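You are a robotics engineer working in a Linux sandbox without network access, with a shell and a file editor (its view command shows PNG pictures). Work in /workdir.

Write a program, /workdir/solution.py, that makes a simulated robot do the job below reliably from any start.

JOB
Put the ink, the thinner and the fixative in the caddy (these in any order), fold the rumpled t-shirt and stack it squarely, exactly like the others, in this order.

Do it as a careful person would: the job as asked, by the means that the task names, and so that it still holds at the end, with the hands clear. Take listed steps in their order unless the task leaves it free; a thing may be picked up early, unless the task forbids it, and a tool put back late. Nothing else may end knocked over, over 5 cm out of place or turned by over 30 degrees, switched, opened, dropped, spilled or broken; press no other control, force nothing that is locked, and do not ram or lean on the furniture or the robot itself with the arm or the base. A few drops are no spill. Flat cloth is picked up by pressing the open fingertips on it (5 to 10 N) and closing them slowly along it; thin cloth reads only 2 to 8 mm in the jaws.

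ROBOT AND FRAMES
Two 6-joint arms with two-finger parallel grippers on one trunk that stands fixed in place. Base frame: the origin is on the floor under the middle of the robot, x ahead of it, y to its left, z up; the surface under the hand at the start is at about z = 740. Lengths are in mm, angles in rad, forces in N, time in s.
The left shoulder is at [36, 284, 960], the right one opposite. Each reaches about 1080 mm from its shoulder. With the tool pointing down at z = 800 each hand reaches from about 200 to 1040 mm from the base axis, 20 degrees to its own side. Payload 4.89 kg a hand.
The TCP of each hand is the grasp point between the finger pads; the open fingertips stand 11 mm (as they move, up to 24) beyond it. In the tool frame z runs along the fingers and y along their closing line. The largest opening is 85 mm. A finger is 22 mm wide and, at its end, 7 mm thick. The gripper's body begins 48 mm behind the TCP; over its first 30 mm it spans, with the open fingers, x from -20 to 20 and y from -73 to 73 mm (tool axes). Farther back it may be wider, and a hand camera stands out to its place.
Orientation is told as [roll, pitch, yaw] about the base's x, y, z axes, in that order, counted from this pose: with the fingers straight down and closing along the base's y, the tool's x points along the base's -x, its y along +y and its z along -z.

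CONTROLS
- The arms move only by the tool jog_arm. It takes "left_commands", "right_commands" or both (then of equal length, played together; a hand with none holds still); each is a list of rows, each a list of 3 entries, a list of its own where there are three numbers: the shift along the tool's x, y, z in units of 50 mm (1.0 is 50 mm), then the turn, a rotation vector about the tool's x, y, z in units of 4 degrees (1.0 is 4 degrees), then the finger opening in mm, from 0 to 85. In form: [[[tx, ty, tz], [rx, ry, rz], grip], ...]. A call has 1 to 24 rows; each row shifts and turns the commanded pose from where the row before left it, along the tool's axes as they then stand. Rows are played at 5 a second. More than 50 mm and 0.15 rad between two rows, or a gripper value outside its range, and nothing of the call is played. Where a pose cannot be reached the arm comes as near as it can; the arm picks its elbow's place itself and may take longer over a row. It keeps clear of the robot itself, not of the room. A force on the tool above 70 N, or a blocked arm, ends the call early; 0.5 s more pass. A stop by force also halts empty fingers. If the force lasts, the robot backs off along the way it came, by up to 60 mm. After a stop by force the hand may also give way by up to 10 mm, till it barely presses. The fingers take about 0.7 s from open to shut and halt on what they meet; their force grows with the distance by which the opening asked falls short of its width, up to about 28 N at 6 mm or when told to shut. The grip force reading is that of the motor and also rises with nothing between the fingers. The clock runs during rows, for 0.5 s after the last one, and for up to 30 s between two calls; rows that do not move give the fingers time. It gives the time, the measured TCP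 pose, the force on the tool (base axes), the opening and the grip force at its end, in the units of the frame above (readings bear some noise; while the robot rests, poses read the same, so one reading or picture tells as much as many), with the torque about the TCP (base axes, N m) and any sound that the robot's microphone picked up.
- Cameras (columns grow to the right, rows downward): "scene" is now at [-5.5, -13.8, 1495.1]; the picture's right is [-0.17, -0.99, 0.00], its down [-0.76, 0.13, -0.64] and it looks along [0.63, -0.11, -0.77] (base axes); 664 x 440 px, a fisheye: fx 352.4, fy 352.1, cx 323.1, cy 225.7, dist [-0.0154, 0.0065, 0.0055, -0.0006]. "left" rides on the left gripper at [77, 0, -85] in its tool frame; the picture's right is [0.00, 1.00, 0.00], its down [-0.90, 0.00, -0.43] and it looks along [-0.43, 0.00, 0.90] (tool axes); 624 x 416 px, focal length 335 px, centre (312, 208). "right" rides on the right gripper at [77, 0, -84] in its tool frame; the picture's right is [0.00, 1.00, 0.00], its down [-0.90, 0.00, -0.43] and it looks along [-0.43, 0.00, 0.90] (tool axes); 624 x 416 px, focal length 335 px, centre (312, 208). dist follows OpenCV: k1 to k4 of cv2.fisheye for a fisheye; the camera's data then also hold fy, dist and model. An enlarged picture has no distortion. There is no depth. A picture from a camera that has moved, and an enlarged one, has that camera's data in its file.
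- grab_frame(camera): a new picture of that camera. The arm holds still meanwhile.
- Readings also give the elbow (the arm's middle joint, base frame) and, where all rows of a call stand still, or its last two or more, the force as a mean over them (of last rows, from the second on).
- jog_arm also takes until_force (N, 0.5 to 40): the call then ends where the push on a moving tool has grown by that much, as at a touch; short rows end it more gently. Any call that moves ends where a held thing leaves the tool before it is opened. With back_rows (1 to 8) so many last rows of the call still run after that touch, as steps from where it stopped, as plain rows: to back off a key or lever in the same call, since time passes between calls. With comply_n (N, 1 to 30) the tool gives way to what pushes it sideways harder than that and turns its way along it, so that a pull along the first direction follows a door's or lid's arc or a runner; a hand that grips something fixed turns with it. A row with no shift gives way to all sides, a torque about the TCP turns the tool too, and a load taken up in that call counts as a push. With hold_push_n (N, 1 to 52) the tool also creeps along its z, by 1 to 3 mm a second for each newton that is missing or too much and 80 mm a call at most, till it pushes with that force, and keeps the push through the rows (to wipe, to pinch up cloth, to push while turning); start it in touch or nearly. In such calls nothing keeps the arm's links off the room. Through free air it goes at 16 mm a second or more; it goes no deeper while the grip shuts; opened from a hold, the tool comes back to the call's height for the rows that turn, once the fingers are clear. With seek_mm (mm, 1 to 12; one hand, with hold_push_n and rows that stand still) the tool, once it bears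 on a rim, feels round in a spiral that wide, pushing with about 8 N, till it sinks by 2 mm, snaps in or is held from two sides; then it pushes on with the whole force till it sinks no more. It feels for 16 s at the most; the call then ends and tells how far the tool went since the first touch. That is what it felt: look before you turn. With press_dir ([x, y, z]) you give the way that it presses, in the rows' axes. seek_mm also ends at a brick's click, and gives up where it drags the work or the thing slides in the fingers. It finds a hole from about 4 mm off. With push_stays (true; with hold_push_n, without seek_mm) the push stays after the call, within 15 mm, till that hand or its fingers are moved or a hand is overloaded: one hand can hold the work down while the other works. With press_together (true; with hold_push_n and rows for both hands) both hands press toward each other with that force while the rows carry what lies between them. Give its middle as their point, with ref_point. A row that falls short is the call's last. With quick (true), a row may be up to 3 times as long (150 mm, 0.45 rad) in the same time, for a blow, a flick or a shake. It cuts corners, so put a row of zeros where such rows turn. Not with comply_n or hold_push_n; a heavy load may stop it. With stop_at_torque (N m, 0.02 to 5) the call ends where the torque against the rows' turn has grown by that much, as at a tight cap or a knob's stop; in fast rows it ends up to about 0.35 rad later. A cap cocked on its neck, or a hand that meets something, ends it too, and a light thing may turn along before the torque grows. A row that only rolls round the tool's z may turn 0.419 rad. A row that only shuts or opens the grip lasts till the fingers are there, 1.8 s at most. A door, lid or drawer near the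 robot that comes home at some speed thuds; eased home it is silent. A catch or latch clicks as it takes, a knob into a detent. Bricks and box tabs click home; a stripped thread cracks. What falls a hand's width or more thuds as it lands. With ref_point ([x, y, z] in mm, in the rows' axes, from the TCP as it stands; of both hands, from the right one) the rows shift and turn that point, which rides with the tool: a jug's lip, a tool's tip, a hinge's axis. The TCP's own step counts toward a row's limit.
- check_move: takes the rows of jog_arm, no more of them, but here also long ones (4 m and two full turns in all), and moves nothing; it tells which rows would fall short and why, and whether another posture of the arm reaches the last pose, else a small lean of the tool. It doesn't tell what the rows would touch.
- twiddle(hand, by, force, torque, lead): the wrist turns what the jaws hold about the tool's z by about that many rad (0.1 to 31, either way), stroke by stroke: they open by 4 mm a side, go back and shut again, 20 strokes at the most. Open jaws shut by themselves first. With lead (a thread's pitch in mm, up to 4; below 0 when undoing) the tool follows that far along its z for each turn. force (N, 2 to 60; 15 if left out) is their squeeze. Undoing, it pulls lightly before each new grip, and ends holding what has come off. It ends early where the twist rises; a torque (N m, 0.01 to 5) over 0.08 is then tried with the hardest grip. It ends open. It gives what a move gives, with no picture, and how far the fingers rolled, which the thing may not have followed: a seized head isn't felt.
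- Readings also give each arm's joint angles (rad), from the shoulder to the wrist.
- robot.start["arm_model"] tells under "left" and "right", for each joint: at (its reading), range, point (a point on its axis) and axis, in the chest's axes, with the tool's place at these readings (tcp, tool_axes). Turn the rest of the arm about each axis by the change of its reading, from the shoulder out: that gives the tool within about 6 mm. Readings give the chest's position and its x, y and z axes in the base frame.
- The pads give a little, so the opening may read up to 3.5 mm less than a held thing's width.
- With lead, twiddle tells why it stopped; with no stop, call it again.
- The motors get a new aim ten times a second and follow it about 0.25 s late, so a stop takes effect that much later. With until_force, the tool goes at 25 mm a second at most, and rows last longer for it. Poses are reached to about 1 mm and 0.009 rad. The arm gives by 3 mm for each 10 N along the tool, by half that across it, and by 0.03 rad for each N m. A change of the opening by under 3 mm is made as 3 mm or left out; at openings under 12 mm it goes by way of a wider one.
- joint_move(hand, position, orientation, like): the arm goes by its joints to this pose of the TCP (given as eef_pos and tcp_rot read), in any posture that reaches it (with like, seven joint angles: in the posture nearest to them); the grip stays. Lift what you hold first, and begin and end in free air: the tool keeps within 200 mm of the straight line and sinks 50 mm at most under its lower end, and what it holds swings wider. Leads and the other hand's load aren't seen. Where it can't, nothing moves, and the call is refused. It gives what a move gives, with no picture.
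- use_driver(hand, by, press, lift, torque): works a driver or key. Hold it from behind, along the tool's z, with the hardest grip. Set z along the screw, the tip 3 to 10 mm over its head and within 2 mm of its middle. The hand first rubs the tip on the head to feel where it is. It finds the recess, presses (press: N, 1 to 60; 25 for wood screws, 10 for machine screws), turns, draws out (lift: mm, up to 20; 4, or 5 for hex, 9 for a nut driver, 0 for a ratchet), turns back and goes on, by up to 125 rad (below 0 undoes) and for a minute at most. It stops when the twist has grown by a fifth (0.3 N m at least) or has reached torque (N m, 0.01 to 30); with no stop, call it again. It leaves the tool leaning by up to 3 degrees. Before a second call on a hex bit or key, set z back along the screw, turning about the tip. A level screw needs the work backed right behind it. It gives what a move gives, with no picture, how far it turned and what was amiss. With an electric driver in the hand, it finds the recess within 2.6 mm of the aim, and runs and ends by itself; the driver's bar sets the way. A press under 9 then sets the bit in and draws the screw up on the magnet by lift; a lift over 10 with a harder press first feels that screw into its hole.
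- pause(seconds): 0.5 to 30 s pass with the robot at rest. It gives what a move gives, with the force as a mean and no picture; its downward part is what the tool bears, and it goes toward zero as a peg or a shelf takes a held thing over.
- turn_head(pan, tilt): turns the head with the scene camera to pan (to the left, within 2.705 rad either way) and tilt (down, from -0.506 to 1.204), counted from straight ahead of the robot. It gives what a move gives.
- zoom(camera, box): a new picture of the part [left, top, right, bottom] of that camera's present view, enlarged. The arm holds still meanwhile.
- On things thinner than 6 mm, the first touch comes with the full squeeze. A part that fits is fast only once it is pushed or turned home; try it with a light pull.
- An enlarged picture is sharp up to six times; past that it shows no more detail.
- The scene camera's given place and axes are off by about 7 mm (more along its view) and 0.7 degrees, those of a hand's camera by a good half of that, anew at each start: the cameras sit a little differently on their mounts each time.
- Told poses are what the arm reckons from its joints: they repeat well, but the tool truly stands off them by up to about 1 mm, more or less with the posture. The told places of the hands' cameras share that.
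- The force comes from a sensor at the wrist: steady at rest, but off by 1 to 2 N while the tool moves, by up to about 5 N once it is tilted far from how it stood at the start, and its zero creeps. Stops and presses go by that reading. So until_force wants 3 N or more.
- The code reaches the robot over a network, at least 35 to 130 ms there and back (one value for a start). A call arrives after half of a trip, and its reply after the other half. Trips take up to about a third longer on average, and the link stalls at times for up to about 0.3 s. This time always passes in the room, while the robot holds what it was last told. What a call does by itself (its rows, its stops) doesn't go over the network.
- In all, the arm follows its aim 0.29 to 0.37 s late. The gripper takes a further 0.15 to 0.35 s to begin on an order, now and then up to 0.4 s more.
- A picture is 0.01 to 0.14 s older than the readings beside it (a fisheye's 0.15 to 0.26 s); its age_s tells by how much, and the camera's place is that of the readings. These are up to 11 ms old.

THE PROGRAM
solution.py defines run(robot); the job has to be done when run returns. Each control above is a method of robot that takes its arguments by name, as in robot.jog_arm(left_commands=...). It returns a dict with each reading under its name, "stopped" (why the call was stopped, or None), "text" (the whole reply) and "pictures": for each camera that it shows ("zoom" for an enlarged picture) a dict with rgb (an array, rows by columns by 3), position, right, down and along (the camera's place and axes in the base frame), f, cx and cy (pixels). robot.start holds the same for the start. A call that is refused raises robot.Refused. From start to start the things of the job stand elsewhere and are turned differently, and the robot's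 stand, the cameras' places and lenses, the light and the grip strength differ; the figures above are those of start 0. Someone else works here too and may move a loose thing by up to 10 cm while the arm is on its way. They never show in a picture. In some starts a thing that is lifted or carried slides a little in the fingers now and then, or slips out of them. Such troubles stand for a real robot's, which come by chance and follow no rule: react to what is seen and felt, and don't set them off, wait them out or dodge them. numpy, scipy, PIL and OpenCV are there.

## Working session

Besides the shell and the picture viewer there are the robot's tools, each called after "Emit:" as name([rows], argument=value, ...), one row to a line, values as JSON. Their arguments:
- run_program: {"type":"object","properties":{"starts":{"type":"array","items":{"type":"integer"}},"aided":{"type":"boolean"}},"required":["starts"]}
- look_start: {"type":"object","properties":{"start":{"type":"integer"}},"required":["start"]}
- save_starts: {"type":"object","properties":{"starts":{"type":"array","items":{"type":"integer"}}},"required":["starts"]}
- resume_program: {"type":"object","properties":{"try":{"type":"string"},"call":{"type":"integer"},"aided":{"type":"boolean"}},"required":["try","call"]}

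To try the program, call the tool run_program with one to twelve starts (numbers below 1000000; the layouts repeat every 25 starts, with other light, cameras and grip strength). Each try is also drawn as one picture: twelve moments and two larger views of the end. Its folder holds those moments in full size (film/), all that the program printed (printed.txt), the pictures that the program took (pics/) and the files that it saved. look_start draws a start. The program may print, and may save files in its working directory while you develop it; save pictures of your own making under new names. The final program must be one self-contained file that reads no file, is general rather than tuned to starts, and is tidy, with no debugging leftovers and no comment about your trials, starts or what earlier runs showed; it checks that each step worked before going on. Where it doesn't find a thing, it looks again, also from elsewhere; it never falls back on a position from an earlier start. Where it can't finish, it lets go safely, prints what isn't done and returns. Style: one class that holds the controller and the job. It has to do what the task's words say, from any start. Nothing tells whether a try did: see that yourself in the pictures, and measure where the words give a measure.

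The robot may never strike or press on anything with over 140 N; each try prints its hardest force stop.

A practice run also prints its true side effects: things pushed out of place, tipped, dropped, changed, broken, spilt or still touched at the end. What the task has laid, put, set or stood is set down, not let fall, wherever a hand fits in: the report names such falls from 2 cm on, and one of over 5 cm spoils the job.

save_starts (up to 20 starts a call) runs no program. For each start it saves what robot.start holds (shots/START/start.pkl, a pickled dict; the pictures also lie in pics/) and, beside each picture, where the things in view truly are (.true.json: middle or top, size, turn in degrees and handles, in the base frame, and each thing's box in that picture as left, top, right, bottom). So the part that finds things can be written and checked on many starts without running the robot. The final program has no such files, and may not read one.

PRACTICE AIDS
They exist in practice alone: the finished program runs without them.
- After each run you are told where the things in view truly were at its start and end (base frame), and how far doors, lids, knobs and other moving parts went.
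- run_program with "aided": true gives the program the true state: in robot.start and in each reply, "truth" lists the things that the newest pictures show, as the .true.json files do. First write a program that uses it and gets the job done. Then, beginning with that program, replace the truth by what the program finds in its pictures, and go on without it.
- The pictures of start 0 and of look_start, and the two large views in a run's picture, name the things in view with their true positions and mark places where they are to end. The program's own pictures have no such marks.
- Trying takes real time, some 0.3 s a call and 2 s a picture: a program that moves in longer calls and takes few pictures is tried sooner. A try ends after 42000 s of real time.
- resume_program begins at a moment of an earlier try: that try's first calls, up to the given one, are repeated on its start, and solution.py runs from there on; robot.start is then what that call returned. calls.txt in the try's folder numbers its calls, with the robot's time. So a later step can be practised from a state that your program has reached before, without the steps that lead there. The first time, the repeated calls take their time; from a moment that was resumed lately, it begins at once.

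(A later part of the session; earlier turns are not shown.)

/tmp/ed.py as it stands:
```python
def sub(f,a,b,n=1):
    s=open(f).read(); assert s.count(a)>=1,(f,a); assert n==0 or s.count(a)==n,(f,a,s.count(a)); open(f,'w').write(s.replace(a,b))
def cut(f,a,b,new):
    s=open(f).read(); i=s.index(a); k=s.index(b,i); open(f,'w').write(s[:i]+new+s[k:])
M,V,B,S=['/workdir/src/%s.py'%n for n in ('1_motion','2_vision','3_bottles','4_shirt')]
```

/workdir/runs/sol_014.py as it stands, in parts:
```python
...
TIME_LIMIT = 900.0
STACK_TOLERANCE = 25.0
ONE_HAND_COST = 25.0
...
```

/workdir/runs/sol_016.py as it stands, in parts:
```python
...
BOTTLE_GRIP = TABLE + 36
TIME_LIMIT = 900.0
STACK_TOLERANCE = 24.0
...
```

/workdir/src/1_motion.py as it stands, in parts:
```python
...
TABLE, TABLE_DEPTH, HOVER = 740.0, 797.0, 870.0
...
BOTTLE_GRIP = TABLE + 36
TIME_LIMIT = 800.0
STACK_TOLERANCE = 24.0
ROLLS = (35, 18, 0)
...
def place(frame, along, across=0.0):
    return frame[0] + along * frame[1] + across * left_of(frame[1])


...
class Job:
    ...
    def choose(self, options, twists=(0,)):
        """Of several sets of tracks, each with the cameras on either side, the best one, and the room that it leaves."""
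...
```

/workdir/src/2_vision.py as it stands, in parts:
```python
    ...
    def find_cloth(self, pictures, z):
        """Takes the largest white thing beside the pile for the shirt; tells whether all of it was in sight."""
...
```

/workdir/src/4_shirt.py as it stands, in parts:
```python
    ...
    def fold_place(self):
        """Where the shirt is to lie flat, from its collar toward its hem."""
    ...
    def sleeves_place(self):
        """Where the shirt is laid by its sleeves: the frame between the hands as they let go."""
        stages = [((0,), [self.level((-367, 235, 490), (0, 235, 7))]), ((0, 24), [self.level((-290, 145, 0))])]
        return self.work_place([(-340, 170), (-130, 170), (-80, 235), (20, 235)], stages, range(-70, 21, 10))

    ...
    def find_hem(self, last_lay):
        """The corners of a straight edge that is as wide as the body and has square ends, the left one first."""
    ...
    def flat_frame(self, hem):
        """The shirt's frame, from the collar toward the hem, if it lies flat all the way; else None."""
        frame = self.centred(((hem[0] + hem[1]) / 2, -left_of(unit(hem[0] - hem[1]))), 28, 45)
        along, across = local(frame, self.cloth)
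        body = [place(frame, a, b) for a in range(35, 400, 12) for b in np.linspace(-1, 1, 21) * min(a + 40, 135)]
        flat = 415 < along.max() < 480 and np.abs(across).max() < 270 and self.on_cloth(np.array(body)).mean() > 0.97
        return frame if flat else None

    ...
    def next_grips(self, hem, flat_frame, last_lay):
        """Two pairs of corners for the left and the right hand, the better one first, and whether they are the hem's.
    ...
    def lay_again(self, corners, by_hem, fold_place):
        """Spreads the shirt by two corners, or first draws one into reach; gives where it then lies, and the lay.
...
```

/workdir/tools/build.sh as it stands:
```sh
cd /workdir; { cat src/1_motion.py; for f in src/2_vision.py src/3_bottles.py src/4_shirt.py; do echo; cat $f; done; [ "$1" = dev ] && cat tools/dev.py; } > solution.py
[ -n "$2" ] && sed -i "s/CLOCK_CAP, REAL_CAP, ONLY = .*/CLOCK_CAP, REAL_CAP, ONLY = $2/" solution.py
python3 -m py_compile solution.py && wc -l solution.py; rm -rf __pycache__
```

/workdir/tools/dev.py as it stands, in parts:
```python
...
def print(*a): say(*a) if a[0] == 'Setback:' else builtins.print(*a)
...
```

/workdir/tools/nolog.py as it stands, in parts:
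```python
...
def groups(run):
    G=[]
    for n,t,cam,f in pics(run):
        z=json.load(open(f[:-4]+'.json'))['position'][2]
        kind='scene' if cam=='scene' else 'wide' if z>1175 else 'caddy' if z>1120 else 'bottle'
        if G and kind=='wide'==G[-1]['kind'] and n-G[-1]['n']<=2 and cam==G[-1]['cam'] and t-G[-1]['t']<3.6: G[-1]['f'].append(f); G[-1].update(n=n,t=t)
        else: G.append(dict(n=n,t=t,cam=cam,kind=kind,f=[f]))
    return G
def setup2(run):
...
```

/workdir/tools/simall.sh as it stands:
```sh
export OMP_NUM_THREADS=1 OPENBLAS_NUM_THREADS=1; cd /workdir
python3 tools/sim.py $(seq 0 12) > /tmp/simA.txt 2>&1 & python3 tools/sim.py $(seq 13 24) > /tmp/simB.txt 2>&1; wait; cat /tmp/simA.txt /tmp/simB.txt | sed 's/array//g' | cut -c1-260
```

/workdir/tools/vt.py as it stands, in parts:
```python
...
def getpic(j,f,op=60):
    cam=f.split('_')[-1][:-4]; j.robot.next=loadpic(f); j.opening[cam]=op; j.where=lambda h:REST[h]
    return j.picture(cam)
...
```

```bash
cd /workdir; export OMP_NUM_THREADS=1 OPENBLAS_NUM_THREADS=1; (python3 /tmp/slip.py 3 5 8 10 11 15 16 17 19 20 24 > /tmp/slA.txt 2>&1 &) ; cat /tmp/replay.py; cat tools/nolog.py; ls runs | tail -20
```

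```text
exec(open('/workdir/tools/nolog.py').read())
class Done(Exception): pass
def why(j,tracks):
    for hand,track in tracks.items():
        fitted=[j.fit(hand,p) for p in track]; B=[j.body(hand,p) for p in fitted]
        print('  ',hand,'start',np.round(fitted[0]),'dist',round(length(fitted[0][:2]-BASE[hand])),'headroom',np.round([j.headroom(b) for b in B]),'maxlean',round(max(length(p[3:5]) for p in fitted)),'slope %.2f'%abs(j.axes(fitted[0])[2,1]))
    if len(tracks)==2: print('   gap',np.round([j.gap(j.body('left',j.fit('left',a)),j.body('right',j.fit('right',b))) for a,b in zip(tracks['left'],tracks['right'])]))
def replay(st,n,rounds=2):
    run=f'019_start{st}'; j,G,k=setup2(run); D={g['n']:g for g in G}; P=[getpic(j,f) for f in D[n]['f']]; j.find_cloth(P,TABLE+6)
    j.look_at_shirt=lambda *a,**k:None; j.check_time=lambda *a,**k:None
    def grasp(options,twists=(0,-40,40,90),*a,**k):
        t=time.time(); tracks,room=j.choose(options,twists); print(st,n,'grasp room %.0f'%room,'%.1fs'%(time.time()-t)); why(j,tracks)
        if room<3: raise RuntimeError('no room')
        raise Done
    j.grasp=grasp
    def afresh(): print('  afresh'); raise Done
    j.start_afresh=afresh; j.recover=lambda s:print('  setback',s)
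    f=j.fetch
    def fetch(*a): print('  fetch',a); return f(*a)
    j.fetch=fetch
    try: j.flatten()
    except Done: pass
    return j
if __name__=='__main__':
  for st,n in ((227,214),(227,260),(245,204),(245,223),(234,170),(234,112)): replay(st,n)
"""helpers for runs without log.txt"""
exec(open('/workdir/tools/vt.py').read())
def pics(run):
    F=[f for f in sorted(glob.glob(f'/workdir/runs/{run}/pics/*.png')) if '/000_' not in f]
    C=[l.split() for l in open(f'/workdir/runs/{run}/calls.txt') if 'grab_frame' in l]
    assert len(F)==len(C),(len(F),len(C))
    return [(int(c[0]),float(c[1]),f.split('_')[-1][:-4],f) for c,f in zip(C,F)]
def groups(run):
    G=[]
    for n,t,cam,f in pics(run):
        z=json.load(open(f[:-4]+'.json'))['position'][2]
        kind='scene' if cam=='scene' else 'wide' if z>1175 else 'caddy' if z>1120 else 'bottle'
        if G and kind=='wide'==G[-1]['kind'] and n-G[-1]['n']<=2 and cam==G[-1]['cam'] and t-G[-1]['t']<3.6: G[-1]['f'].append(f); G[-1].update(n=n,t=t)
        else: G.append(dict(n=n,t=t,cam=cam,kind=kind,f=[f]))
    return G
def setup2(run):
    st=int(run.split('start')[1]); j=Job(R(load(st%25))); G=groups(run); p=[getpic(j,G[0]['f'][0])]; pile=j.find_pile(p,TABLE+35)
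    j.boxes['pile']=pile[0],pile[1]+8,TABLE+45; j.find_table(p); j.boxes.update(j.find_caddy(p))
    for i,g in enumerate(G):
        if g['kind']=='caddy':
            c=j.find_caddy([getpic(j,g['f'][0])]); c and j.boxes.update(c)
        if g['kind']=='wide' and len(g['f'])==2:
            P=[getpic(j,f) for f in g['f']]; j.pile=pile=j.find_pile(P,777); j.boxes['pile']=pile[0],pile[1]+8,TABLE+45; j.find_table(P); return j,G,i
018_start219
018_start221
019_start227
019_start229
019_start232
019_start234
019_start236
019_start238
019_start239
019_start241
019_start243
019_start245
019_start247
019_start248
sol_011.py
sol_014.py
sol_016.py
sol_017.py
sol_018.py
sol_019.py
```

```bash
cd /workdir; export OMP_NUM_THREADS=1 OPENBLAS_NUM_THREADS=1; cat > /tmp/replay2.py <<'E'
exec(open('/workdir/tools/nolog.py').read())
class Done(Exception): pass
def replay(st,n,lay):
    run=f'019_start{st}'; j,G,k=setup2(run); D={g['n']:g for g in G}; P=[getpic(j,f) for f in D[n]['f']]; j.find_cloth(P,TABLE+6)
    fp=j.fold_place(); fr={'hem':(place(fp,428),fp[1]),'sl':j.sleeves_place(),None:None}[lay]
    last=lay and (fr,[place(fr,0,145),place(fr,0,-145)],lay=='hem')
    hem=j.find_hem(last); frame=hem and j.flat_frame(hem)
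    pairs,by_hem=j.next_grips(hem,frame,last)
    print(st,n,lay,'hem',hem and np.round(hem).tolist(),'flat',bool(frame),'up',j.face_up,'by_hem',by_hem,np.round(pairs).tolist())
    def grasp(options,twists=(0,-40,40,90),*a,**k):
        tracks,room=j.choose(options,twists); print('    grasp room %.0f'%room,{h:t[0].round().tolist() for h,t in tracks.items()})
        if room<3: raise RuntimeError('no room')
        raise Done
    j.grasp=grasp
    for p in pairs:
        try: j.lay_again(p,by_hem,fp)
        except Done: break
        except RuntimeError as e: print('    ',e)
for a in ((227,214,None),(245,204,None),(234,170,'hem'),(234,112,'sl'),(238,264,'hem')): replay(*a)
E
python3 /tmp/replay2.py; cat /tmp/slA.txt; python3 - <<'E'
exec(open('/workdir/tools/nolog.py').read())
for st in (238,227,245,234):
    print(st,[(g['n'],g['t'],len(g['f'])) for g in groups(f'019_start{st}') if g['kind']=='wide'])
E
```

```text
227 214 None hem None flat False up True by_hem False [[[994.0, 404.0], [676.0, 328.0]], [[676.0, 328.0], [994.0, 404.0]]]
    grasp room 53 {'left': [980.0, 404.0, 740.0, 14.0, 3.0, 14.0, 0.0], 'right': [685.0, 330.0, 740.0, -14.0, -3.0, 49.0, 0.0]}
245 204 None hem [[562.0, 402.0], [864.0, 322.0]] flat False up True by_hem True [[[864.0, 322.0], [562.0, 402.0]], [[562.0, 402.0], [864.0, 322.0]]]
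    grasp room 2 {'left': [852.0, 312.0, 740.0, 0.0, 0.0, -15.0, 0.0], 'right': [566.0, 387.0, 740.0, 0.0, 0.0, 20.0, 0.0]}
     no room
    grasp room 65 {'left': [852.0, 312.0, 740.0, 0.0, 0.0, 30.0, 0.0]}
234 170 hem hem [[848.0, 246.0], [724.0, -40.0]] flat True up True by_hem False [[[576.0, 456.0], [848.0, 246.0]], [[402.0, 24.0], [724.0, -40.0]]]
    grasp room 65 {'left': [833.0, 240.0, 740.0, 0.0, 0.0, 11.0, 0.0]}
234 112 sl hem [[564.0, 520.0], [846.0, 376.0]] flat True up True by_hem True [[[846.0, 376.0], [564.0, 520.0]], [[564.0, 520.0], [846.0, 376.0]]]
    grasp room 11 {'left': [832.0, 370.0, 740.0, 0.0, 0.0, -27.0, 0.0], 'right': [566.0, 505.0, 740.0, 0.0, 0.0, 48.0, 0.0]}
238 264 hem hem [[854.0, 404.0], [756.0, 102.0]] flat False up False by_hem False [[[632.0, 538.0], [454.0, 190.0]], [[454.0, 190.0], [632.0, 538.0]]]
    grasp room 42 {'left': [640.0, 525.0, 740.0, 0.0, 0.0, -118.0, 0.0], 'right': [467.0, 195.0, 740.0, 0.0, 0.0, 62.0, 0.0]}
3
5
8
238 [(100, 181.6, 2), (107, 194.5, 2), (123, 234.4, 3), (138, 267.0, 3), (151, 292.3, 3), (164, 314.2, 3), (177, 336.4, 3), (189, 365.1, 2), (193, 370.5, 2), (218, 426.9, 2), (233, 466.5, 3), (248, 500.4, 3), (264, 537.7, 3), (280, 574.3, 3), (296, 607.0, 3), (312, 642.6, 3), (328, 677.0, 3), (344, 711.8, 3), (360, 746.8, 3), (376, 781.2, 3)]
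227 [(57, 101.9, 2), (64, 115.6, 2), (77, 136.8, 3), (93, 177.5, 3), (109, 208.3, 3), (122, 228.6, 3), (135, 249.1, 3), (148, 269.3, 3), (161, 290.8, 3), (178, 326.5, 4), (195, 360.3, 2), (214, 402.6, 2), (221, 415.3, 2), (234, 443.8, 3), (247, 467.4, 3), (260, 490.4, 3), (278, 525.2, 2), (293, 561.0, 3), (309, 599.5, 3), (322, 622.6, 3), (335, 648.2, 3), (350, 680.2, 3), (366, 717.0, 3), (381, 753.6, 3), (396, 793.6, 3)]
245 [(57, 90.5, 2), (64, 101.1, 2), (80, 142.4, 3), (95, 172.3, 3), (108, 198.3, 3), (121, 219.6, 3), (134, 240.7, 3), (146, 265.8, 2), (150, 270.9, 2), (167, 304.0, 2), (188, 349.0, 3), (204, 385.6, 3), (210, 394.2, 3), (223, 414.8, 3), (241, 448.4, 2), (257, 487.2, 3), (272, 520.3, 3), (287, 550.4, 3), (300, 573.8, 3), (313, 595.0, 3), (326, 615.9, 3), (338, 646.0, 2), (342, 651.0, 2), (362, 692.7, 2)]
234 [(57, 98.5, 2), (64, 108.7, 2), (81, 150.8, 2), (97, 189.7, 3), (112, 222.8, 3), (125, 250.8, 3), (140, 288.3, 3), (155, 318.0, 3), (170, 351.2, 3), (176, 361.0, 3), (196, 397.9, 3), (212, 431.8, 3), (227, 460.9, 3), (242, 489.9, 3), (255, 511.5, 3), (268, 532.8, 3), (281, 553.4, 3), (293, 578.1, 2), (297, 583.9, 2), (317, 622.7, 2)]
```

```bash
cd /workdir; cat > /tmp/e1.py <<'E'
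exec(open('/tmp/ed.py').read())
sub(M,"TIME_LIMIT = 800.0","TIME_LIMIT = 900.0")
sub(M,"STACK_TOLERANCE = 24.0","STACK_TOLERANCE = 25.0")
E
sleep 100; cat /tmp/slA.txt; pgrep -f slip.py; python3 /tmp/e1.py; bash tools/simall.sh; cat /tmp/slA.txt
```

```text
3
5
8
10
11
   stack:folding right an arm would@carry_on/carry[ 555. -234. 1031.]
15
16
17
17176
   visible 0.78 pile [ 384. -141.] offset [-28.   2.] lean [  1. -18. -88.] [-1. 18. 92.]
0 done ones 2 calls 134 pics 43 clock 289.4 held 79 gap 61 lean 22 cpu 18 lay1 (([789., 309.]), -20) lay2 (([767., 226.]), -15) bot [-1.0, 48.0, -51.0] [-65.9  -4.1]
   visible 0.84 pile [ 350. -118.] offset [-27.   2.] lean [  1. -18. -88.] [-1. 18. 92.]
1 done ones 2 calls 134 pics 43 clock 290.6 held 79 gap 70 lean 22 cpu 18 lay1 (([816., 280.]), -20) lay2 (([767., 212.]), -15) bot [-51.0, -1.0, 49.0] [-66.1  -3.6]
   visible 0.09 pile [516.  28.] offset [-27. -11.] lean [ -12.  -13. -132.] [12. 13. 48.]
2 done ones 4 calls 156 pics 49 clock 328.6 held 86 gap 77 lean 35 cpu 23 lay1 (([998., 112.]), 0) lay2 (([1023.,  106.]), -20) bot [51.0, -49.0, 1.0] [-65.9  -2.7]
   plan heap room 15 unwound [0, 6] 
   visible 0.73 pile [ 389. -192.] offset [-28.   4.] lean [ -0. -18. -91.] [ 0. 18. 89.]
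3 done ones 2 calls 134 pics 43 clock 283.2 held 79 gap 32 lean 22 cpu 19 lay1 (([733., 155.]), -30) lay2 (([753.,  80.]), -30) bot [-1.0, -51.0, 49.0] [-66.   -4.2]
   visible 0.81 pile [ 350. -141.] offset [-27.   2.] lean [  0. -18. -90.] [-1. 17. 90.]
4 done ones 2 calls 134 pics 43 clock 288.8 held 79 gap 43 lean 22 cpu 18 lay1 (([802., 239.]), -20) lay2 (([742., 175.]), -20) bot [49.0, -1.0, -51.0] [-65.8  -4. ]
   visible 0.72 pile [409. -93.] offset [-29.   0.] lean [ -1. -18. -92.] [  1.  18. -92.]
5 done ones 4 calls 146 pics 46 clock 317.0 held 85 gap 35 lean 25 cpu 20 lay1 (([718., 436.]), 0) lay2 (([776., 373.]), -10) bot [1.0, 51.0, -49.0] [-65.7  -3.9]
   visible 0.93 pile [345. -70.] offset [-26.   0.] lean [ -0. -18. -90.] [-0. 18. 90.]
6 done ones 2 calls 134 pics 43 clock 290.8 held 78 gap 72 lean 22 cpu 18 lay1 (([788., 308.]), -10) lay2 (([753., 239.]), -15) bot [-51.0, -1.0, 49.0] [-65.8  -3.8]
   visible 0.23 pile [ 492. -387.] offset [-31.  16.] lean [  1. -18. -87.] [-1. 18. 93.]
7 done ones 2 calls 144 pics 46 clock 296.0 held 84 gap 70 lean 22 cpu 19 lay1 (([789., -41.]), -30) lay2 (([837.,  10.]), -30) bot [-1.0, 49.0, -51.0] [-65.7  -5. ]
   visible 0.82 pile [ 399. -123.] offset [-28.   2.] lean [  0. -18. -89.] [-0. 18. 91.]
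8 done ones 2 calls 134 pics 43 clock 285.0 held 79 gap 72 lean 22 cpu 17 lay1 (([774., 279.]), -20) lay2 (([781., 197.]), -15) bot [-51.0, -1.0, 49.0] [-66.1  -4.1]
   visible 0.77 pile [ 353. -160.] offset [-27.   3.] lean [  0. -18. -89.] [-2. 17. 91.]
9 done ones 2 calls 134 pics 43 clock 285.4 held 79 gap 66 lean 22 cpu 18 lay1 (([760., 210.]), -20) lay2 (([770., 114.]), -25) bot [-1.0, 49.0, -51.0] [-66.2  -3.7]
   visible 0.93 pile [401. -61.] offset [-28.  -0.] lean [  0. -18. -90.] [-0. 18. 90.]
10 done ones 2 calls 134 pics 43 clock 289.6 held 79 gap 47 lean 22 cpu 17 lay1 (([746., 265.]), -20) lay2 (([767., 240.]), -15) bot [48.0, -51.0, -2.0] [-66.   -3.8]
   visible 0.74 pile [ 387. -160.] offset [-28.   3.] lean [ -0. -18. -91.] [  0.  18. -91.]
11 done ones 4 calls 145 pics 46 clock 315.6 held 85 gap 36 lean 25 cpu 20 lay1 (([802., 406.]), -10) lay2 (([789., 359.]), -10) bot [-50.0, 50.0, 0.0] [-66.1  -3.9]
   visible 0.77 pile [ 371. -161.] offset [-27.   3.] lean [  0. -18. -90.] [ 0. 18. 90.]
12 done ones 2 calls 134 pics 43 clock 282.0 held 79 gap 67 lean 22 cpu 18 lay1 (([774., 197.]), -30) lay2 (([742., 149.]), -20) bot [49.0, -51.0, -1.0] [-64.8  -5.2]
   visible 0.89 pile [407.   3.] offset [-28.  -1.] lean [ -3. -18. -99.] [ 3. 18. 81.]
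13 done ones 2 calls 134 pics 43 clock 297.0 held 79 gap 62 lean 22 cpu 19 lay1 (([788., 363.]), -10) lay2 (([784., 273.]), -20) bot [1.0, -49.0, 51.0] [-65.8  -3.6]
   visible 0.74 pile [ 400. -170.] offset [-28.   3.] lean [  0. -18. -90.] [-0. 18. 90.]
14 done ones 2 calls 134 pics 43 clock 296.4 held 80 gap 40 lean 22 cpu 19 lay1 (([760., 336.]), -10) lay2 (([767., 253.]), -15) bot [1.0, 51.0, -48.0] [-66.1  -3.7]
   visible 0.82 pile [398. -94.] offset [-28.   2.] lean [  2. -18. -85.] [-2. 18. 95.]
15 done ones 2 calls 134 pics 43 clock 290.2 held 79 gap 72 lean 22 cpu 18 lay1 (([746., 251.]), -20) lay2 (([767., 211.]), -15) bot [-51.0, 49.0, -1.0] [-66.   -3.7]
   visible 0.61 pile [ 410. -240.] offset [-29.  10.] lean [ -0. -18. -90.] [-0. 18. 90.]
16 done ones 2 calls 134 pics 43 clock 281.2 held 80 gap 63 lean 22 cpu 18 lay1 (([719., 113.]), -30) lay2 (([753.,  66.]), -30) bot [49.0, -51.0, -1.0] [-65.8  -4.6]
   visible 0.67 pile [ 402. -206.] offset [-28.   9.] lean [ -0. -18. -90.] [-0. 18. 90.]
17 done ones 2 calls 134 pics 43 clock 293.6 held 80 gap 72 lean 22 cpu 19 lay1 (([774., 280.]), -20) lay2 (([781., 197.]), -15) bot [-51.0, -1.0, 49.0] [-66.1  -3.7]
   visible 0.98 pile [336.  19.] offset [-26.   1.] lean [  0. -18. -89.] [-0. 18. 91.]
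18 done ones 2 calls 134 pics 43 clock 295.0 held 78 gap 38 lean 22 cpu 18 lay1 (([787., 322.]), -10) lay2 (([812., 252.]), -25) bot [-5.0, -55.0, 45.0] [-65.7  -3.8]
   visible 0.68 pile [ 392. -210.] offset [-28.   5.] lean [  0. -18. -90.] [ 0. 18. 90.]
19 done ones 2 calls 134 pics 43 clock 281.4 held 80 gap 57 lean 22 cpu 17 lay1 (([690., 141.]), -30) lay2 (([739.,  80.]), -30) bot [49.0, -1.0, -51.0] [-65.9  -3.8]
   visible 0.72 pile [ 457. -212.] offset [-30.   8.] lean [ -1. -18. -92.] [ 1. 18. 88.]
20 done ones 2 calls 134 pics 43 clock 279.4 held 80 gap 75 lean 22 cpu 18 lay1 (([760., 139.]), -30) lay2 (([823.,  52.]), -30) bot [49.0, -1.0, -51.0] [-66.   -4.1]
   visible 0.42 pile [487. -82.] offset [-28.  -8.] lean [ -12.  -13. -133.] [12. 13. 47.]
21 done ones 4 calls 155 pics 49 clock 322.6 held 86 gap 72 lean 33 cpu 21 lay1 (([970.,   0.]), 0) lay2 (([1019.,   29.]), -15) bot [49.0, -1.0, -51.0] [-64.9  -3.5]
   visible 0.93 pile [370. -60.] offset [-27.  -0.] lean [ -0. -18. -90.] [-0. 18. 90.]
22 done ones 2 calls 134 pics 43 clock 286.6 held 79 gap 71 lean 22 cpu 18 lay1 (([788., 265.]), -20) lay2 (([753., 240.]), -15) bot [49.0, -51.0, -1.0] [-65.9  -3.9]
   visible 0.67 pile [ 419. -150.] offset [-28.  -5.] lean [ -12.  -13. -134.] [13. 13. 46.]
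23 done ones 2 calls 147 pics 46 clock 308.8 held 81 gap 36 lean 28 cpu 19 lay1 (([942.,  -0.]), 0) lay2 (([971.,   9.]), -10) bot [-1.0, -52.0, 49.0] [-64.6  -3.7]
   visible 0.79 pile [ 343. -136.] offset [-26.   3.] lean [  1. -18. -86.] [-2. 18. 94.]
24 done ones 2 calls 134 pics 43 clock 281.6 held 79 gap 52 lean 22 cpu 18 lay1 (([774., 211.]), -20) lay2 (([742., 128.]), -25) bot [49.0, -51.0, -1.0] [-65.8  -4.2]
3
5
8
10
11
   stack:folding right an arm would@carry_on/carry[ 555. -234. 1031.]
15
16
17
19
20
24
```

```bash
cd /workdir; bash tools/build.sh; cp solution.py runs/sol_020.py; rm -rf /tmp/src_020; cp -r src /tmp/src_020; python3 -m pyflakes solution.py 2>&1 | head; grep -n "print(" solution.py; grep -n "#" solution.py
```

```text
1428 solution.py
python3.13: No module named pyflakes
447:    def find_print(self, view, seen):
461:        motif = self.find_print(view, seen)
1395:        print(f"Setback at {self.state['clock']:.0f} s: {setback}.")
1408:            print(f"It can't be set down properly: {second}.")
1420:                print(f"Not done: {undone} ({reason}).")
1424:            print(f"The arms are not back at rest ({reason}).")
37:# Half of the flat shirt, from the collar to the hem, and the size that it is folded to.
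40:# Parts of a side to fold it by: how far from the collar, how closely to keep to that, and the cloth that the crease takes.
93:    # ---------------------------------------------------------------- the arms
325:    # ---------------------------------------------------------------- seeing
620:    # ---------------------------------------------------------------- the bottles
769:    # ---------------------------------------------------------------- handling cloth
1036:    # ---------------------------------------------------------------- spreading the shirt
1195:    # ---------------------------------------------------------------- folding and stacking
1387:    # ---------------------------------------------------------------- the whole job
```

```bash
cd /workdir; python3 - <<'E'
import ast,builtins,symtable
src=open('solution.py').read(); t=ast.parse(src)
top=symtable.symtable(src,'s','exec'); G={s.get_name() for s in top.get_symbols() if s.is_assigned() or s.is_imported() or s.is_namespace()}
used=set()
def walk(tab):
    for s in tab.get_symbols():
        if s.is_global() and s.is_referenced():
            used.add(s.get_name())
            if s.get_name() not in G and not hasattr(builtins,s.get_name()): print('undefined',tab.get_name(),s.get_name())
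        if tab.get_type()=='function' and s.is_local() and not s.is_referenced() and s.get_name()not in('_','self') and not any(s.get_name() in c.get_identifiers() for c in tab.get_children()): print('unused',tab.get_name(),s.get_name())
    for c in tab.get_children(): walk(c)
walk(top); print('unused globals',G-used)
cls=[n for n in t.body if isinstance(n,ast.ClassDef)][0]; D={f.name for f in cls.body if isinstance(f,ast.FunctionDef)}
A=[n for n in ast.walk(cls) if isinstance(n,ast.Attribute) and isinstance(n.value,ast.Name) and n.value.id=='self']
D2={n.attr for n in A if isinstance(n.ctx,ast.Store)}; L={n.attr for n in A if isinstance(n.ctx,ast.Load)}
print('undefined attrs',L-D-D2,'unused',(D|D2)-L)
print(max(map(len,src.split('\n'))))
E
```

```text
unused genexpr .0
unused clearance poses
unused move index
unused move goal
unused genexpr .0
unused fingers opening
unused fingers rows
unused genexpr .0
unused genexpr a
unused genexpr b
unused genexpr share
unused genexpr .0
unused choose twists
unused genexpr .0
unused genexpr .0
unused genexpr .0
unused lean_needed z
unused genexpr .0
unused top_view frame
unused top_view half_length
unused top_view half_width
unused top_view top
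unused genexpr .0
unused patches least_area
unused genexpr .0
unused genexpr .0
unused genexpr .0
unused genexpr .0
unused genexpr .0
unused edge inward
unused edge lanes
unused genexpr .0
unused genexpr .0
unused tracks splay
unused tracks pair
unused abreast centre
unused abreast z
unused abreast angle
unused abreast span
unused swing span
unused arcs starts
unused arcs goals
unused arcs on_arc
unused options plans
unused options yaws
unused grasp least_width
unused pinch over
unused genexpr .0
unused carry leg
unused room hand
unused genexpr .0
unused work_place lean
unused genexpr .0
unused level along
unused level half
unused level height
unused fold_place flap
unused fold_place hand
unused pull_taut goal
unused trail frame
unused move_clear point
unused grip_point closing
unused grip_points closing
unused genexpr .0
unused trailing_corners along
unused trailing_corners across
unused collar_lane along
unused collar_lane across
unused turning teams
unused turning least_height
unused turning starts
unused turning goals
unused genexpr .0
unused genexpr .0
unused end_corners along
unused end_corners across
unused fold_hem starts
unused fold_hem station
unused fold_hem half_span
unused fold_hem goals
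unused lay_squarely steps
unused lay_squarely turn
unused genexpr .0
unused landing now
unused landing lean
unused genexpr .0
unused globals {'run'}
undefined attrs set() unused {'__init__', 'run'}
124
```

Emit:
run_program(starts=[250,252,253,255,257,260,263,265,270,271,272,274])

```text
start 250: the program ran to its end; ended at 388 s after 203 calls; force stops 0; side effects: none; picture: runs/020_start250/film.png
truly, at the start (base frame, mm): ink middle [442.0, 17.0, 777.0], turned -4.0 degrees; paint caddy top [640.0, -65.0, 744.0], turned -90.0 degrees; thinner middle [560.0, -52.0, 777.0], turned 120.0 degrees; fixative middle [455.0, 106.0, 777.0], turned 37.0 degrees; painted t-shirt middle [839.0, -41.0, 772.0], its own corners (two of the hem, then the upper outer ends) [[765.0, -13.0, 741.0], [835.0, -34.0, 741.0], [845.0, -151.0, 741.0], [820.0, 52.0, 741.0]], the middle of its top edge [907.0, -95.0, 745.0], 21% lying open; caddy middle [640.0, -65.0, 757.0], turned -90.0 degrees; folded white t-shirt middle [384.0, -141.0, 771.0], turned -88.0 degrees; folded white t-shirt middle [394.0, -137.0, 750.0], turned -91.0 degrees
truly, at the end (base frame, mm): ink middle [639.0, -63.0, 781.0], turned -4.0 degrees; paint caddy top [640.0, -65.0, 744.0], turned -90.0 degrees; thinner middle [639.0, -113.0, 781.0], turned 149.0 degrees; fixative middle [639.0, -13.0, 781.0], turned 72.0 degrees; painted t-shirt middle [380.0, -143.0, 797.0], its own corners (two of the hem, then the upper outer ends) [[464.0, -97.0, 783.0], [462.0, -185.0, 790.0], [406.0, -104.0, 810.0], [407.0, -176.0, 792.0]], the middle of its top edge [498.0, -151.0, 783.0], 28% lying open
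Setback at 79 s: the bottle slipped out.

start 252: the program ran to its end; ended at 924 s after 430 calls; force stops 0; side effects: none; picture: runs/020_start252/film.png
truly, at the start (base frame, mm): ink middle [734.0, 31.0, 777.0], turned -128.0 degrees; paint caddy top [726.0, -192.0, 744.0], turned 44.0 degrees; thinner middle [661.0, -76.0, 777.0], turned -64.0 degrees; fixative middle [847.0, -31.0, 777.0], turned -96.0 degrees; painted t-shirt middle [867.0, -318.0, 772.0], its own corners (two of the hem, then the upper outer ends) [[802.0, -273.0, 741.0], [864.0, -311.0, 741.0], [844.0, -426.0, 741.0], [871.0, -224.0, 741.0]], the middle of its top edge [918.0, -388.0, 745.0], 20% lying open; folded white t-shirt middle [515.0, 27.0, 771.0], turned -132.0 degrees; folded white t-shirt middle [527.0, 24.0, 750.0], turned -135.0 degrees; caddy middle [726.0, -192.0, 757.0], turned 44.0 degrees
truly, at the end (base frame, mm): ink middle [764.0, -157.0, 781.0], turned -128.0 degrees; paint caddy top [726.0, -192.0, 744.0], turned 44.0 degrees; thinner middle [690.0, -228.0, 781.0], turned -33.0 degrees; fixative middle [728.0, -193.0, 781.0], turned -95.0 degrees; painted t-shirt middle [840.0, 191.0, 747.0], its own corners (two of the hem, then the upper outer ends) [[1086.0, 257.0, 743.0], [985.0, -4.0, 742.0], [714.0, 63.0, 749.0], [799.0, 363.0, 741.0]], the middle of its top edge [650.0, 246.0, 742.0], 85% lying open
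Setback at 313 s: no room for the hands.
Setback at 651 s: no smooth way for the arm.
Not done: the t-shirt is not neatly folded and stacked (out of time).

start 253: the program ran to its end; ended at 368 s after 210 calls; force stops 0; side effects: none; picture: runs/020_start253/film.png
truly, at the start (base frame, mm): ink middle [571.0, 30.0, 777.0], turned -72.0 degrees; paint caddy top [619.0, -222.0, 744.0], turned -104.0 degrees; thinner middle [668.0, 99.0, 777.0], turned 52.0 degrees; fixative middle [712.0, -48.0, 777.0], turned -167.0 degrees; painted t-shirt middle [894.0, -152.0, 772.0], its own corners (two of the hem, then the upper outer ends) [[822.0, -185.0, 741.0], [887.0, -151.0, 741.0], [976.0, -227.0, 741.0], [816.0, -100.0, 741.0]], the middle of its top edge [981.0, -143.0, 745.0], 20% lying open; caddy middle [619.0, -222.0, 757.0], turned -104.0 degrees; folded white t-shirt middle [389.0, -192.0, 771.0], turned -91.0 degrees; folded white t-shirt middle [399.0, -190.0, 750.0], turned -94.0 degrees
truly, at the end (base frame, mm): ink middle [622.0, -224.0, 781.0], turned -74.0 degrees; paint caddy top [619.0, -222.0, 744.0], turned -104.0 degrees; thinner middle [635.0, -173.0, 781.0], turned 50.0 degrees; fixative middle [611.0, -268.0, 781.0], turned -167.0 degrees; painted t-shirt middle [382.0, -199.0, 795.0], its own corners (two of the hem, then the upper outer ends) [[504.0, -164.0, 795.0], [463.0, -254.0, 790.0], [407.0, -159.0, 796.0], [423.0, -220.0, 798.0]], the middle of its top edge [492.0, -197.0, 795.0], 27% lying open; folded white t-shirt middle [389.0, -192.0, 771.0], turned -91.0 degrees; folded white t-shirt middle [399.0, -190.0, 750.0], turned -94.0 degrees

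start 255: the program ran to its end; ended at 344 s after 188 calls; force stops 0; side effects: none; picture: runs/020_start255/film.png
truly, at the start (base frame, mm): ink middle [717.0, 174.0, 777.0], turned -96.0 degrees; paint caddy top [518.0, 150.0, 744.0], turned -156.0 degrees; thinner middle [662.0, 119.0, 777.0], turned -97.0 degrees; fixative middle [629.0, -90.0, 777.0], turned 145.0 degrees; painted t-shirt middle [833.0, -3.0, 772.0], its own corners (two of the hem, then the upper outer ends) [[756.0, -20.0, 741.0], [826.0, -1.0, 741.0], [898.0, -93.0, 741.0], [767.0, 64.0, 741.0]], the middle of its top edge [920.0, -12.0, 745.0], 20% lying open; folded white t-shirt middle [409.0, -93.0, 771.0], turned -92.0 degrees; folded white t-shirt middle [419.0, -92.0, 750.0], turned -95.0 degrees; caddy middle [518.0, 150.0, 757.0], turned -156.0 degrees
truly, at the end (base frame, mm): ink middle [516.0, 152.0, 781.0], turned -97.0 degrees; thinner middle [468.0, 130.0, 781.0], turned -110.0 degrees; fixative middle [561.0, 170.0, 781.0], turned 147.0 degrees; painted t-shirt middle [401.0, -93.0, 797.0], its own corners (two of the hem, then the upper outer ends) [[512.0, -37.0, 791.0], [496.0, -140.0, 783.0], [442.0, -93.0, 795.0], [396.0, -98.0, 795.0]], the middle of its top edge [510.0, -97.0, 785.0], 26% lying open

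start 257: the program ran to its end; ended at 340 s after 193 calls; force stops 0; side effects: none; picture: runs/020_start257/film.png
truly, at the start (base frame, mm): ink middle [862.0, -173.0, 777.0], turned -167.0 degrees; paint caddy top [802.0, -431.0, 744.0], turned -66.0 degrees; thinner middle [674.0, -201.0, 777.0], turned -98.0 degrees; fixative middle [741.0, -113.0, 777.0], turned 41.0 degrees; painted t-shirt middle [973.0, -375.0, 772.0], its own corners (two of the hem, then the upper outer ends) [[894.0, -372.0, 741.0], [967.0, -370.0, 741.0], [1014.0, -477.0, 741.0], [925.0, -293.0, 741.0]], the middle of its top edge [1054.0, -404.0, 745.0], 20% lying open; folded white t-shirt middle [492.0, -386.0, 771.0], turned -87.0 degrees; folded white t-shirt middle [502.0, -380.0, 750.0], turned -90.0 degrees; caddy middle [802.0, -431.0, 757.0], turned -66.0 degrees
truly, at the end (base frame, mm): ink middle [824.0, -470.0, 781.0], turned -169.0 degrees; paint caddy top [802.0, -431.0, 744.0], turned -66.0 degrees; thinner middle [805.0, -429.0, 781.0], turned -98.0 degrees; fixative middle [785.0, -382.0, 781.0], turned 40.0 degrees; painted t-shirt middle [480.0, -377.0, 795.0], its own corners (two of the hem, then the upper outer ends) [[575.0, -318.0, 785.0], [576.0, -418.0, 787.0], [486.0, -335.0, 796.0], [512.0, -411.0, 796.0]], the middle of its top edge [596.0, -372.0, 783.0], 27% lying open; folded white t-shirt middle [492.0, -386.0, 771.0], turned -87.0 degrees; folded white t-shirt middle [502.0, -380.0, 750.0], turned -90.0 degrees

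start 260: the program ran to its end; ended at 344 s after 182 calls; force stops 0; side effects: none; picture: runs/020_start260/film.png
truly, at the start (base frame, mm): ink middle [630.0, 13.0, 777.0], turned 30.0 degrees; paint caddy top [700.0, -126.0, 744.0], turned -93.0 degrees; thinner middle [464.0, 138.0, 777.0], turned 39.0 degrees; fixative middle [675.0, 143.0, 777.0], turned 46.0 degrees; painted t-shirt middle [844.0, 2.0, 772.0], its own corners (two of the hem, then the upper outer ends) [[766.0, 15.0, 741.0], [838.0, 8.0, 741.0], [870.0, -105.0, 741.0], [807.0, 90.0, 741.0]], the middle of its top edge [921.0, -38.0, 745.0], 21% lying open; caddy middle [700.0, -126.0, 757.0], turned -93.0 degrees; folded white t-shirt middle [401.0, -61.0, 771.0], turned -90.0 degrees; folded white t-shirt middle [411.0, -58.0, 750.0], turned -92.0 degrees
truly, at the end (base frame, mm): ink middle [699.0, -174.0, 781.0], turned 35.0 degrees; paint caddy top [700.0, -126.0, 744.0], turned -93.0 degrees; thinner middle [703.0, -74.0, 781.0], turned 36.0 degrees; fixative middle [701.0, -123.0, 781.0], turned 46.0 degrees; painted t-shirt middle [390.0, -57.0, 795.0], its own corners (two of the hem, then the upper outer ends) [[472.0, -13.0, 794.0], [491.0, -124.0, 791.0], [441.0, -15.0, 804.0], [412.0, -69.0, 793.0]], the middle of its top edge [508.0, -57.0, 783.0], 29% lying open

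start 263: the program ran to its end; ended at 345 s after 176 calls; force stops 0; side effects: none; picture: runs/020_start263/film.png
truly, at the start (base frame, mm): ink middle [548.0, 220.0, 777.0], turned 86.0 degrees; paint caddy top [639.0, -10.0, 744.0], turned 77.0 degrees; thinner middle [637.0, 152.0, 777.0], turned -50.0 degrees; fixative middle [663.0, 297.0, 777.0], turned 149.0 degrees; painted t-shirt middle [897.0, 42.0, 772.0], its own corners (two of the hem, then the upper outer ends) [[819.0, 28.0, 741.0], [890.0, 45.0, 741.0], [958.0, -50.0, 741.0], [833.0, 111.0, 741.0]], the middle of its top edge [983.0, 29.0, 745.0], 20% lying open; folded white t-shirt middle [407.0, 3.0, 771.0], turned -99.0 degrees; caddy middle [639.0, -10.0, 757.0], turned 77.0 degrees; folded white t-shirt middle [417.0, 0.0, 750.0], turned -102.0 degrees
truly, at the end (base frame, mm): ink middle [639.0, -13.0, 781.0], turned 86.0 degrees; paint caddy top [639.0, -10.0, 744.0], turned 77.0 degrees; thinner middle [627.0, -63.0, 781.0], turned -50.0 degrees; fixative middle [649.0, 35.0, 781.0], turned 149.0 degrees; painted t-shirt middle [394.0, 7.0, 796.0], its own corners (two of the hem, then the upper outer ends) [[501.0, 45.0, 783.0], [475.0, -53.0, 788.0], [430.0, 46.0, 800.0], [397.0, -20.0, 798.0]], the middle of its top edge [508.0, -19.0, 783.0], 27% lying open

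start 265: the program ran to its end; ended at 330 s after 175 calls; force stops 0; side effects: none; picture: runs/020_start265/film.png
truly, at the start (base frame, mm): ink middle [506.0, 92.0, 777.0], turned -113.0 degrees; paint caddy top [708.0, -143.0, 744.0], turned -101.0 degrees; thinner middle [579.0, 56.0, 777.0], turned 129.0 degrees; fixative middle [649.0, 112.0, 777.0], turned 67.0 degrees; painted t-shirt middle [882.0, 21.0, 772.0], its own corners (two of the hem, then the upper outer ends) [[808.0, 50.0, 741.0], [877.0, 27.0, 741.0], [885.0, -89.0, 741.0], [864.0, 114.0, 741.0]], the middle of its top edge [948.0, -34.0, 745.0], 21% lying open; caddy middle [708.0, -143.0, 757.0], turned -101.0 degrees; folded white t-shirt middle [398.0, -94.0, 771.0], turned -85.0 degrees; folded white t-shirt middle [410.0, -86.0, 750.0], turned -88.0 degrees
truly, at the end (base frame, mm): ink middle [722.0, -97.0, 781.0], turned -113.0 degrees; paint caddy top [708.0, -143.0, 744.0], turned -101.0 degrees; thinner middle [701.0, -203.0, 781.0], turned -154.0 degrees; fixative middle [712.0, -145.0, 781.0], turned 67.0 degrees; painted t-shirt middle [381.0, -95.0, 796.0], its own corners (two of the hem, then the upper outer ends) [[470.0, -23.0, 786.0], [461.0, -137.0, 786.0], [422.0, -63.0, 804.0], [396.0, -137.0, 800.0]], the middle of its top edge [501.0, -81.0, 783.0], 29% lying open

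start 270: the program ran to its end; ended at 317 s after 175 calls; force stops 0; side effects: none; picture: runs/020_start270/film.png
truly, at the start (base frame, mm): ink middle [638.0, -39.0, 777.0], turned 110.0 degrees; paint caddy top [670.0, -233.0, 744.0], turned -83.0 degrees; thinner middle [518.0, -57.0, 777.0], turned 26.0 degrees; fixative middle [720.0, 52.0, 777.0], turned -105.0 degrees; painted t-shirt middle [955.0, -197.0, 772.0], its own corners (two of the hem, then the upper outer ends) [[875.0, -197.0, 741.0], [948.0, -193.0, 741.0], [998.0, -299.0, 741.0], [905.0, -117.0, 741.0]], the middle of its top edge [1037.0, -225.0, 745.0], 21% lying open; caddy middle [670.0, -233.0, 757.0], turned -83.0 degrees; folded white t-shirt middle [458.0, -211.0, 771.0], turned -92.0 degrees; folded white t-shirt middle [468.0, -210.0, 750.0], turned -94.0 degrees
truly, at the end (base frame, mm): ink middle [680.0, -280.0, 781.0], turned 110.0 degrees; paint caddy top [670.0, -233.0, 744.0], turned -83.0 degrees; thinner middle [675.0, -234.0, 781.0], turned 24.0 degrees; fixative middle [668.0, -181.0, 781.0], turned -108.0 degrees; painted t-shirt middle [440.0, -205.0, 796.0], its own corners (two of the hem, then the upper outer ends) [[520.0, -174.0, 792.0], [535.0, -238.0, 788.0], [473.0, -156.0, 805.0], [455.0, -206.0, 801.0]], the middle of its top edge [562.0, -206.0, 783.0], 29% lying open; folded white t-shirt middle [458.0, -211.0, 771.0], turned -92.0 degrees; folded white t-shirt middle [468.0, -210.0, 750.0], turned -94.0 degrees

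start 271: the program ran to its end; ended at 408 s after 226 calls; force stops 0; side effects: none; picture: runs/020_start271/film.png
truly, at the start (base frame, mm): ink middle [713.0, -131.0, 777.0], turned -23.0 degrees; paint caddy top [666.0, -289.0, 744.0], turned -105.0 degrees; thinner middle [888.0, -80.0, 777.0], turned -55.0 degrees; fixative middle [737.0, 57.0, 777.0], turned 138.0 degrees; painted t-shirt middle [887.0, -342.0, 772.0], its own corners (two of the hem, then the upper outer ends) [[820.0, -300.0, 741.0], [884.0, -335.0, 741.0], [871.0, -451.0, 741.0], [887.0, -248.0, 741.0]], the middle of its top edge [943.0, -408.0, 745.0], 20% lying open; folded white t-shirt middle [486.0, -82.0, 771.0], turned -133.0 degrees; caddy middle [666.0, -289.0, 757.0], turned -105.0 degrees; folded white t-shirt middle [497.0, -85.0, 750.0], turned -135.0 degrees
truly, at the end (base frame, mm): ink middle [653.0, -333.0, 781.0], turned -25.0 degrees; paint caddy top [666.0, -288.0, 744.0], turned -105.0 degrees; thinner middle [666.0, -285.0, 781.0], turned -54.0 degrees; fixative middle [679.0, -237.0, 781.0], turned 138.0 degrees; painted t-shirt middle [475.0, -84.0, 796.0], its own corners (two of the hem, then the upper outer ends) [[602.0, -138.0, 785.0], [503.0, -177.0, 801.0], [521.0, -111.0, 795.0], [445.0, -123.0, 798.0]], the middle of its top edge [547.0, -161.0, 786.0], 26% lying open

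start 272: the program ran to its end; ended at 339 s after 173 calls; force stops 0; side effects: none; picture: runs/020_start272/film.png
truly, at the start (base frame, mm): ink middle [670.0, -42.0, 777.0], turned 1.0 degrees; paint caddy top [568.0, -85.0, 744.0], turned -82.0 degrees; thinner middle [395.0, 210.0, 777.0], turned -37.0 degrees; fixative middle [613.0, 183.0, 777.0], turned 42.0 degrees; painted t-shirt middle [773.0, -53.0, 772.0], its own corners (two of the hem, then the upper outer ends) [[695.0, -36.0, 741.0], [767.0, -47.0, 741.0], [794.0, -161.0, 741.0], [740.0, 36.0, 741.0]], the middle of its top edge [847.0, -97.0, 745.0], 21% lying open; caddy middle [568.0, -85.0, 757.0], turned -82.0 degrees; folded white t-shirt middle [353.0, -60.0, 771.0], turned -89.0 degrees; folded white t-shirt middle [363.0, -56.0, 750.0], turned -91.0 degrees
truly, at the end (base frame, mm): ink middle [577.0, -137.0, 781.0], turned 2.0 degrees; paint caddy top [568.0, -85.0, 744.0], turned -82.0 degrees; thinner middle [564.0, -41.0, 781.0], turned -37.0 degrees; fixative middle [570.0, -90.0, 781.0], turned 43.0 degrees; painted t-shirt middle [339.0, -55.0, 796.0], its own corners (two of the hem, then the upper outer ends) [[429.0, -21.0, 798.0], [430.0, -73.0, 797.0], [353.0, -9.0, 800.0], [375.0, -87.0, 795.0]], the middle of its top edge [457.0, -56.0, 783.0], 26% lying open

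start 274: the program ran to its end; ended at 319 s after 175 calls; force stops 0; side effects: none; picture: runs/020_start274/film.png
truly, at the start (base frame, mm): ink middle [609.0, -1.0, 777.0], turned 27.0 degrees; paint caddy top [589.0, -154.0, 744.0], turned -83.0 degrees; thinner middle [428.0, 110.0, 777.0], turned 37.0 degrees; fixative middle [490.0, 56.0, 777.0], turned -159.0 degrees; painted t-shirt middle [828.0, -156.0, 772.0], its own corners (two of the hem, then the upper outer ends) [[749.0, -150.0, 741.0], [822.0, -151.0, 741.0], [864.0, -260.0, 741.0], [784.0, -72.0, 741.0]], the middle of its top edge [908.0, -189.0, 745.0], 20% lying open; caddy middle [589.0, -154.0, 757.0], turned -83.0 degrees; folded white t-shirt middle [343.0, -136.0, 771.0], turned -86.0 degrees
truly, at the end (base frame, mm): ink middle [597.0, -204.0, 781.0], turned 26.0 degrees; paint caddy top [589.0, -154.0, 744.0], turned -83.0 degrees; thinner middle [585.0, -105.0, 781.0], turned 37.0 degrees; fixative middle [591.0, -155.0, 781.0], turned -159.0 degrees; painted t-shirt middle [331.0, -136.0, 795.0], its own corners (two of the hem, then the upper outer ends) [[429.0, -115.0, 791.0], [431.0, -164.0, 790.0], [356.0, -111.0, 808.0], [348.0, -154.0, 790.0]], the middle of its top edge [448.0, -132.0, 783.0], 27% lying open
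```

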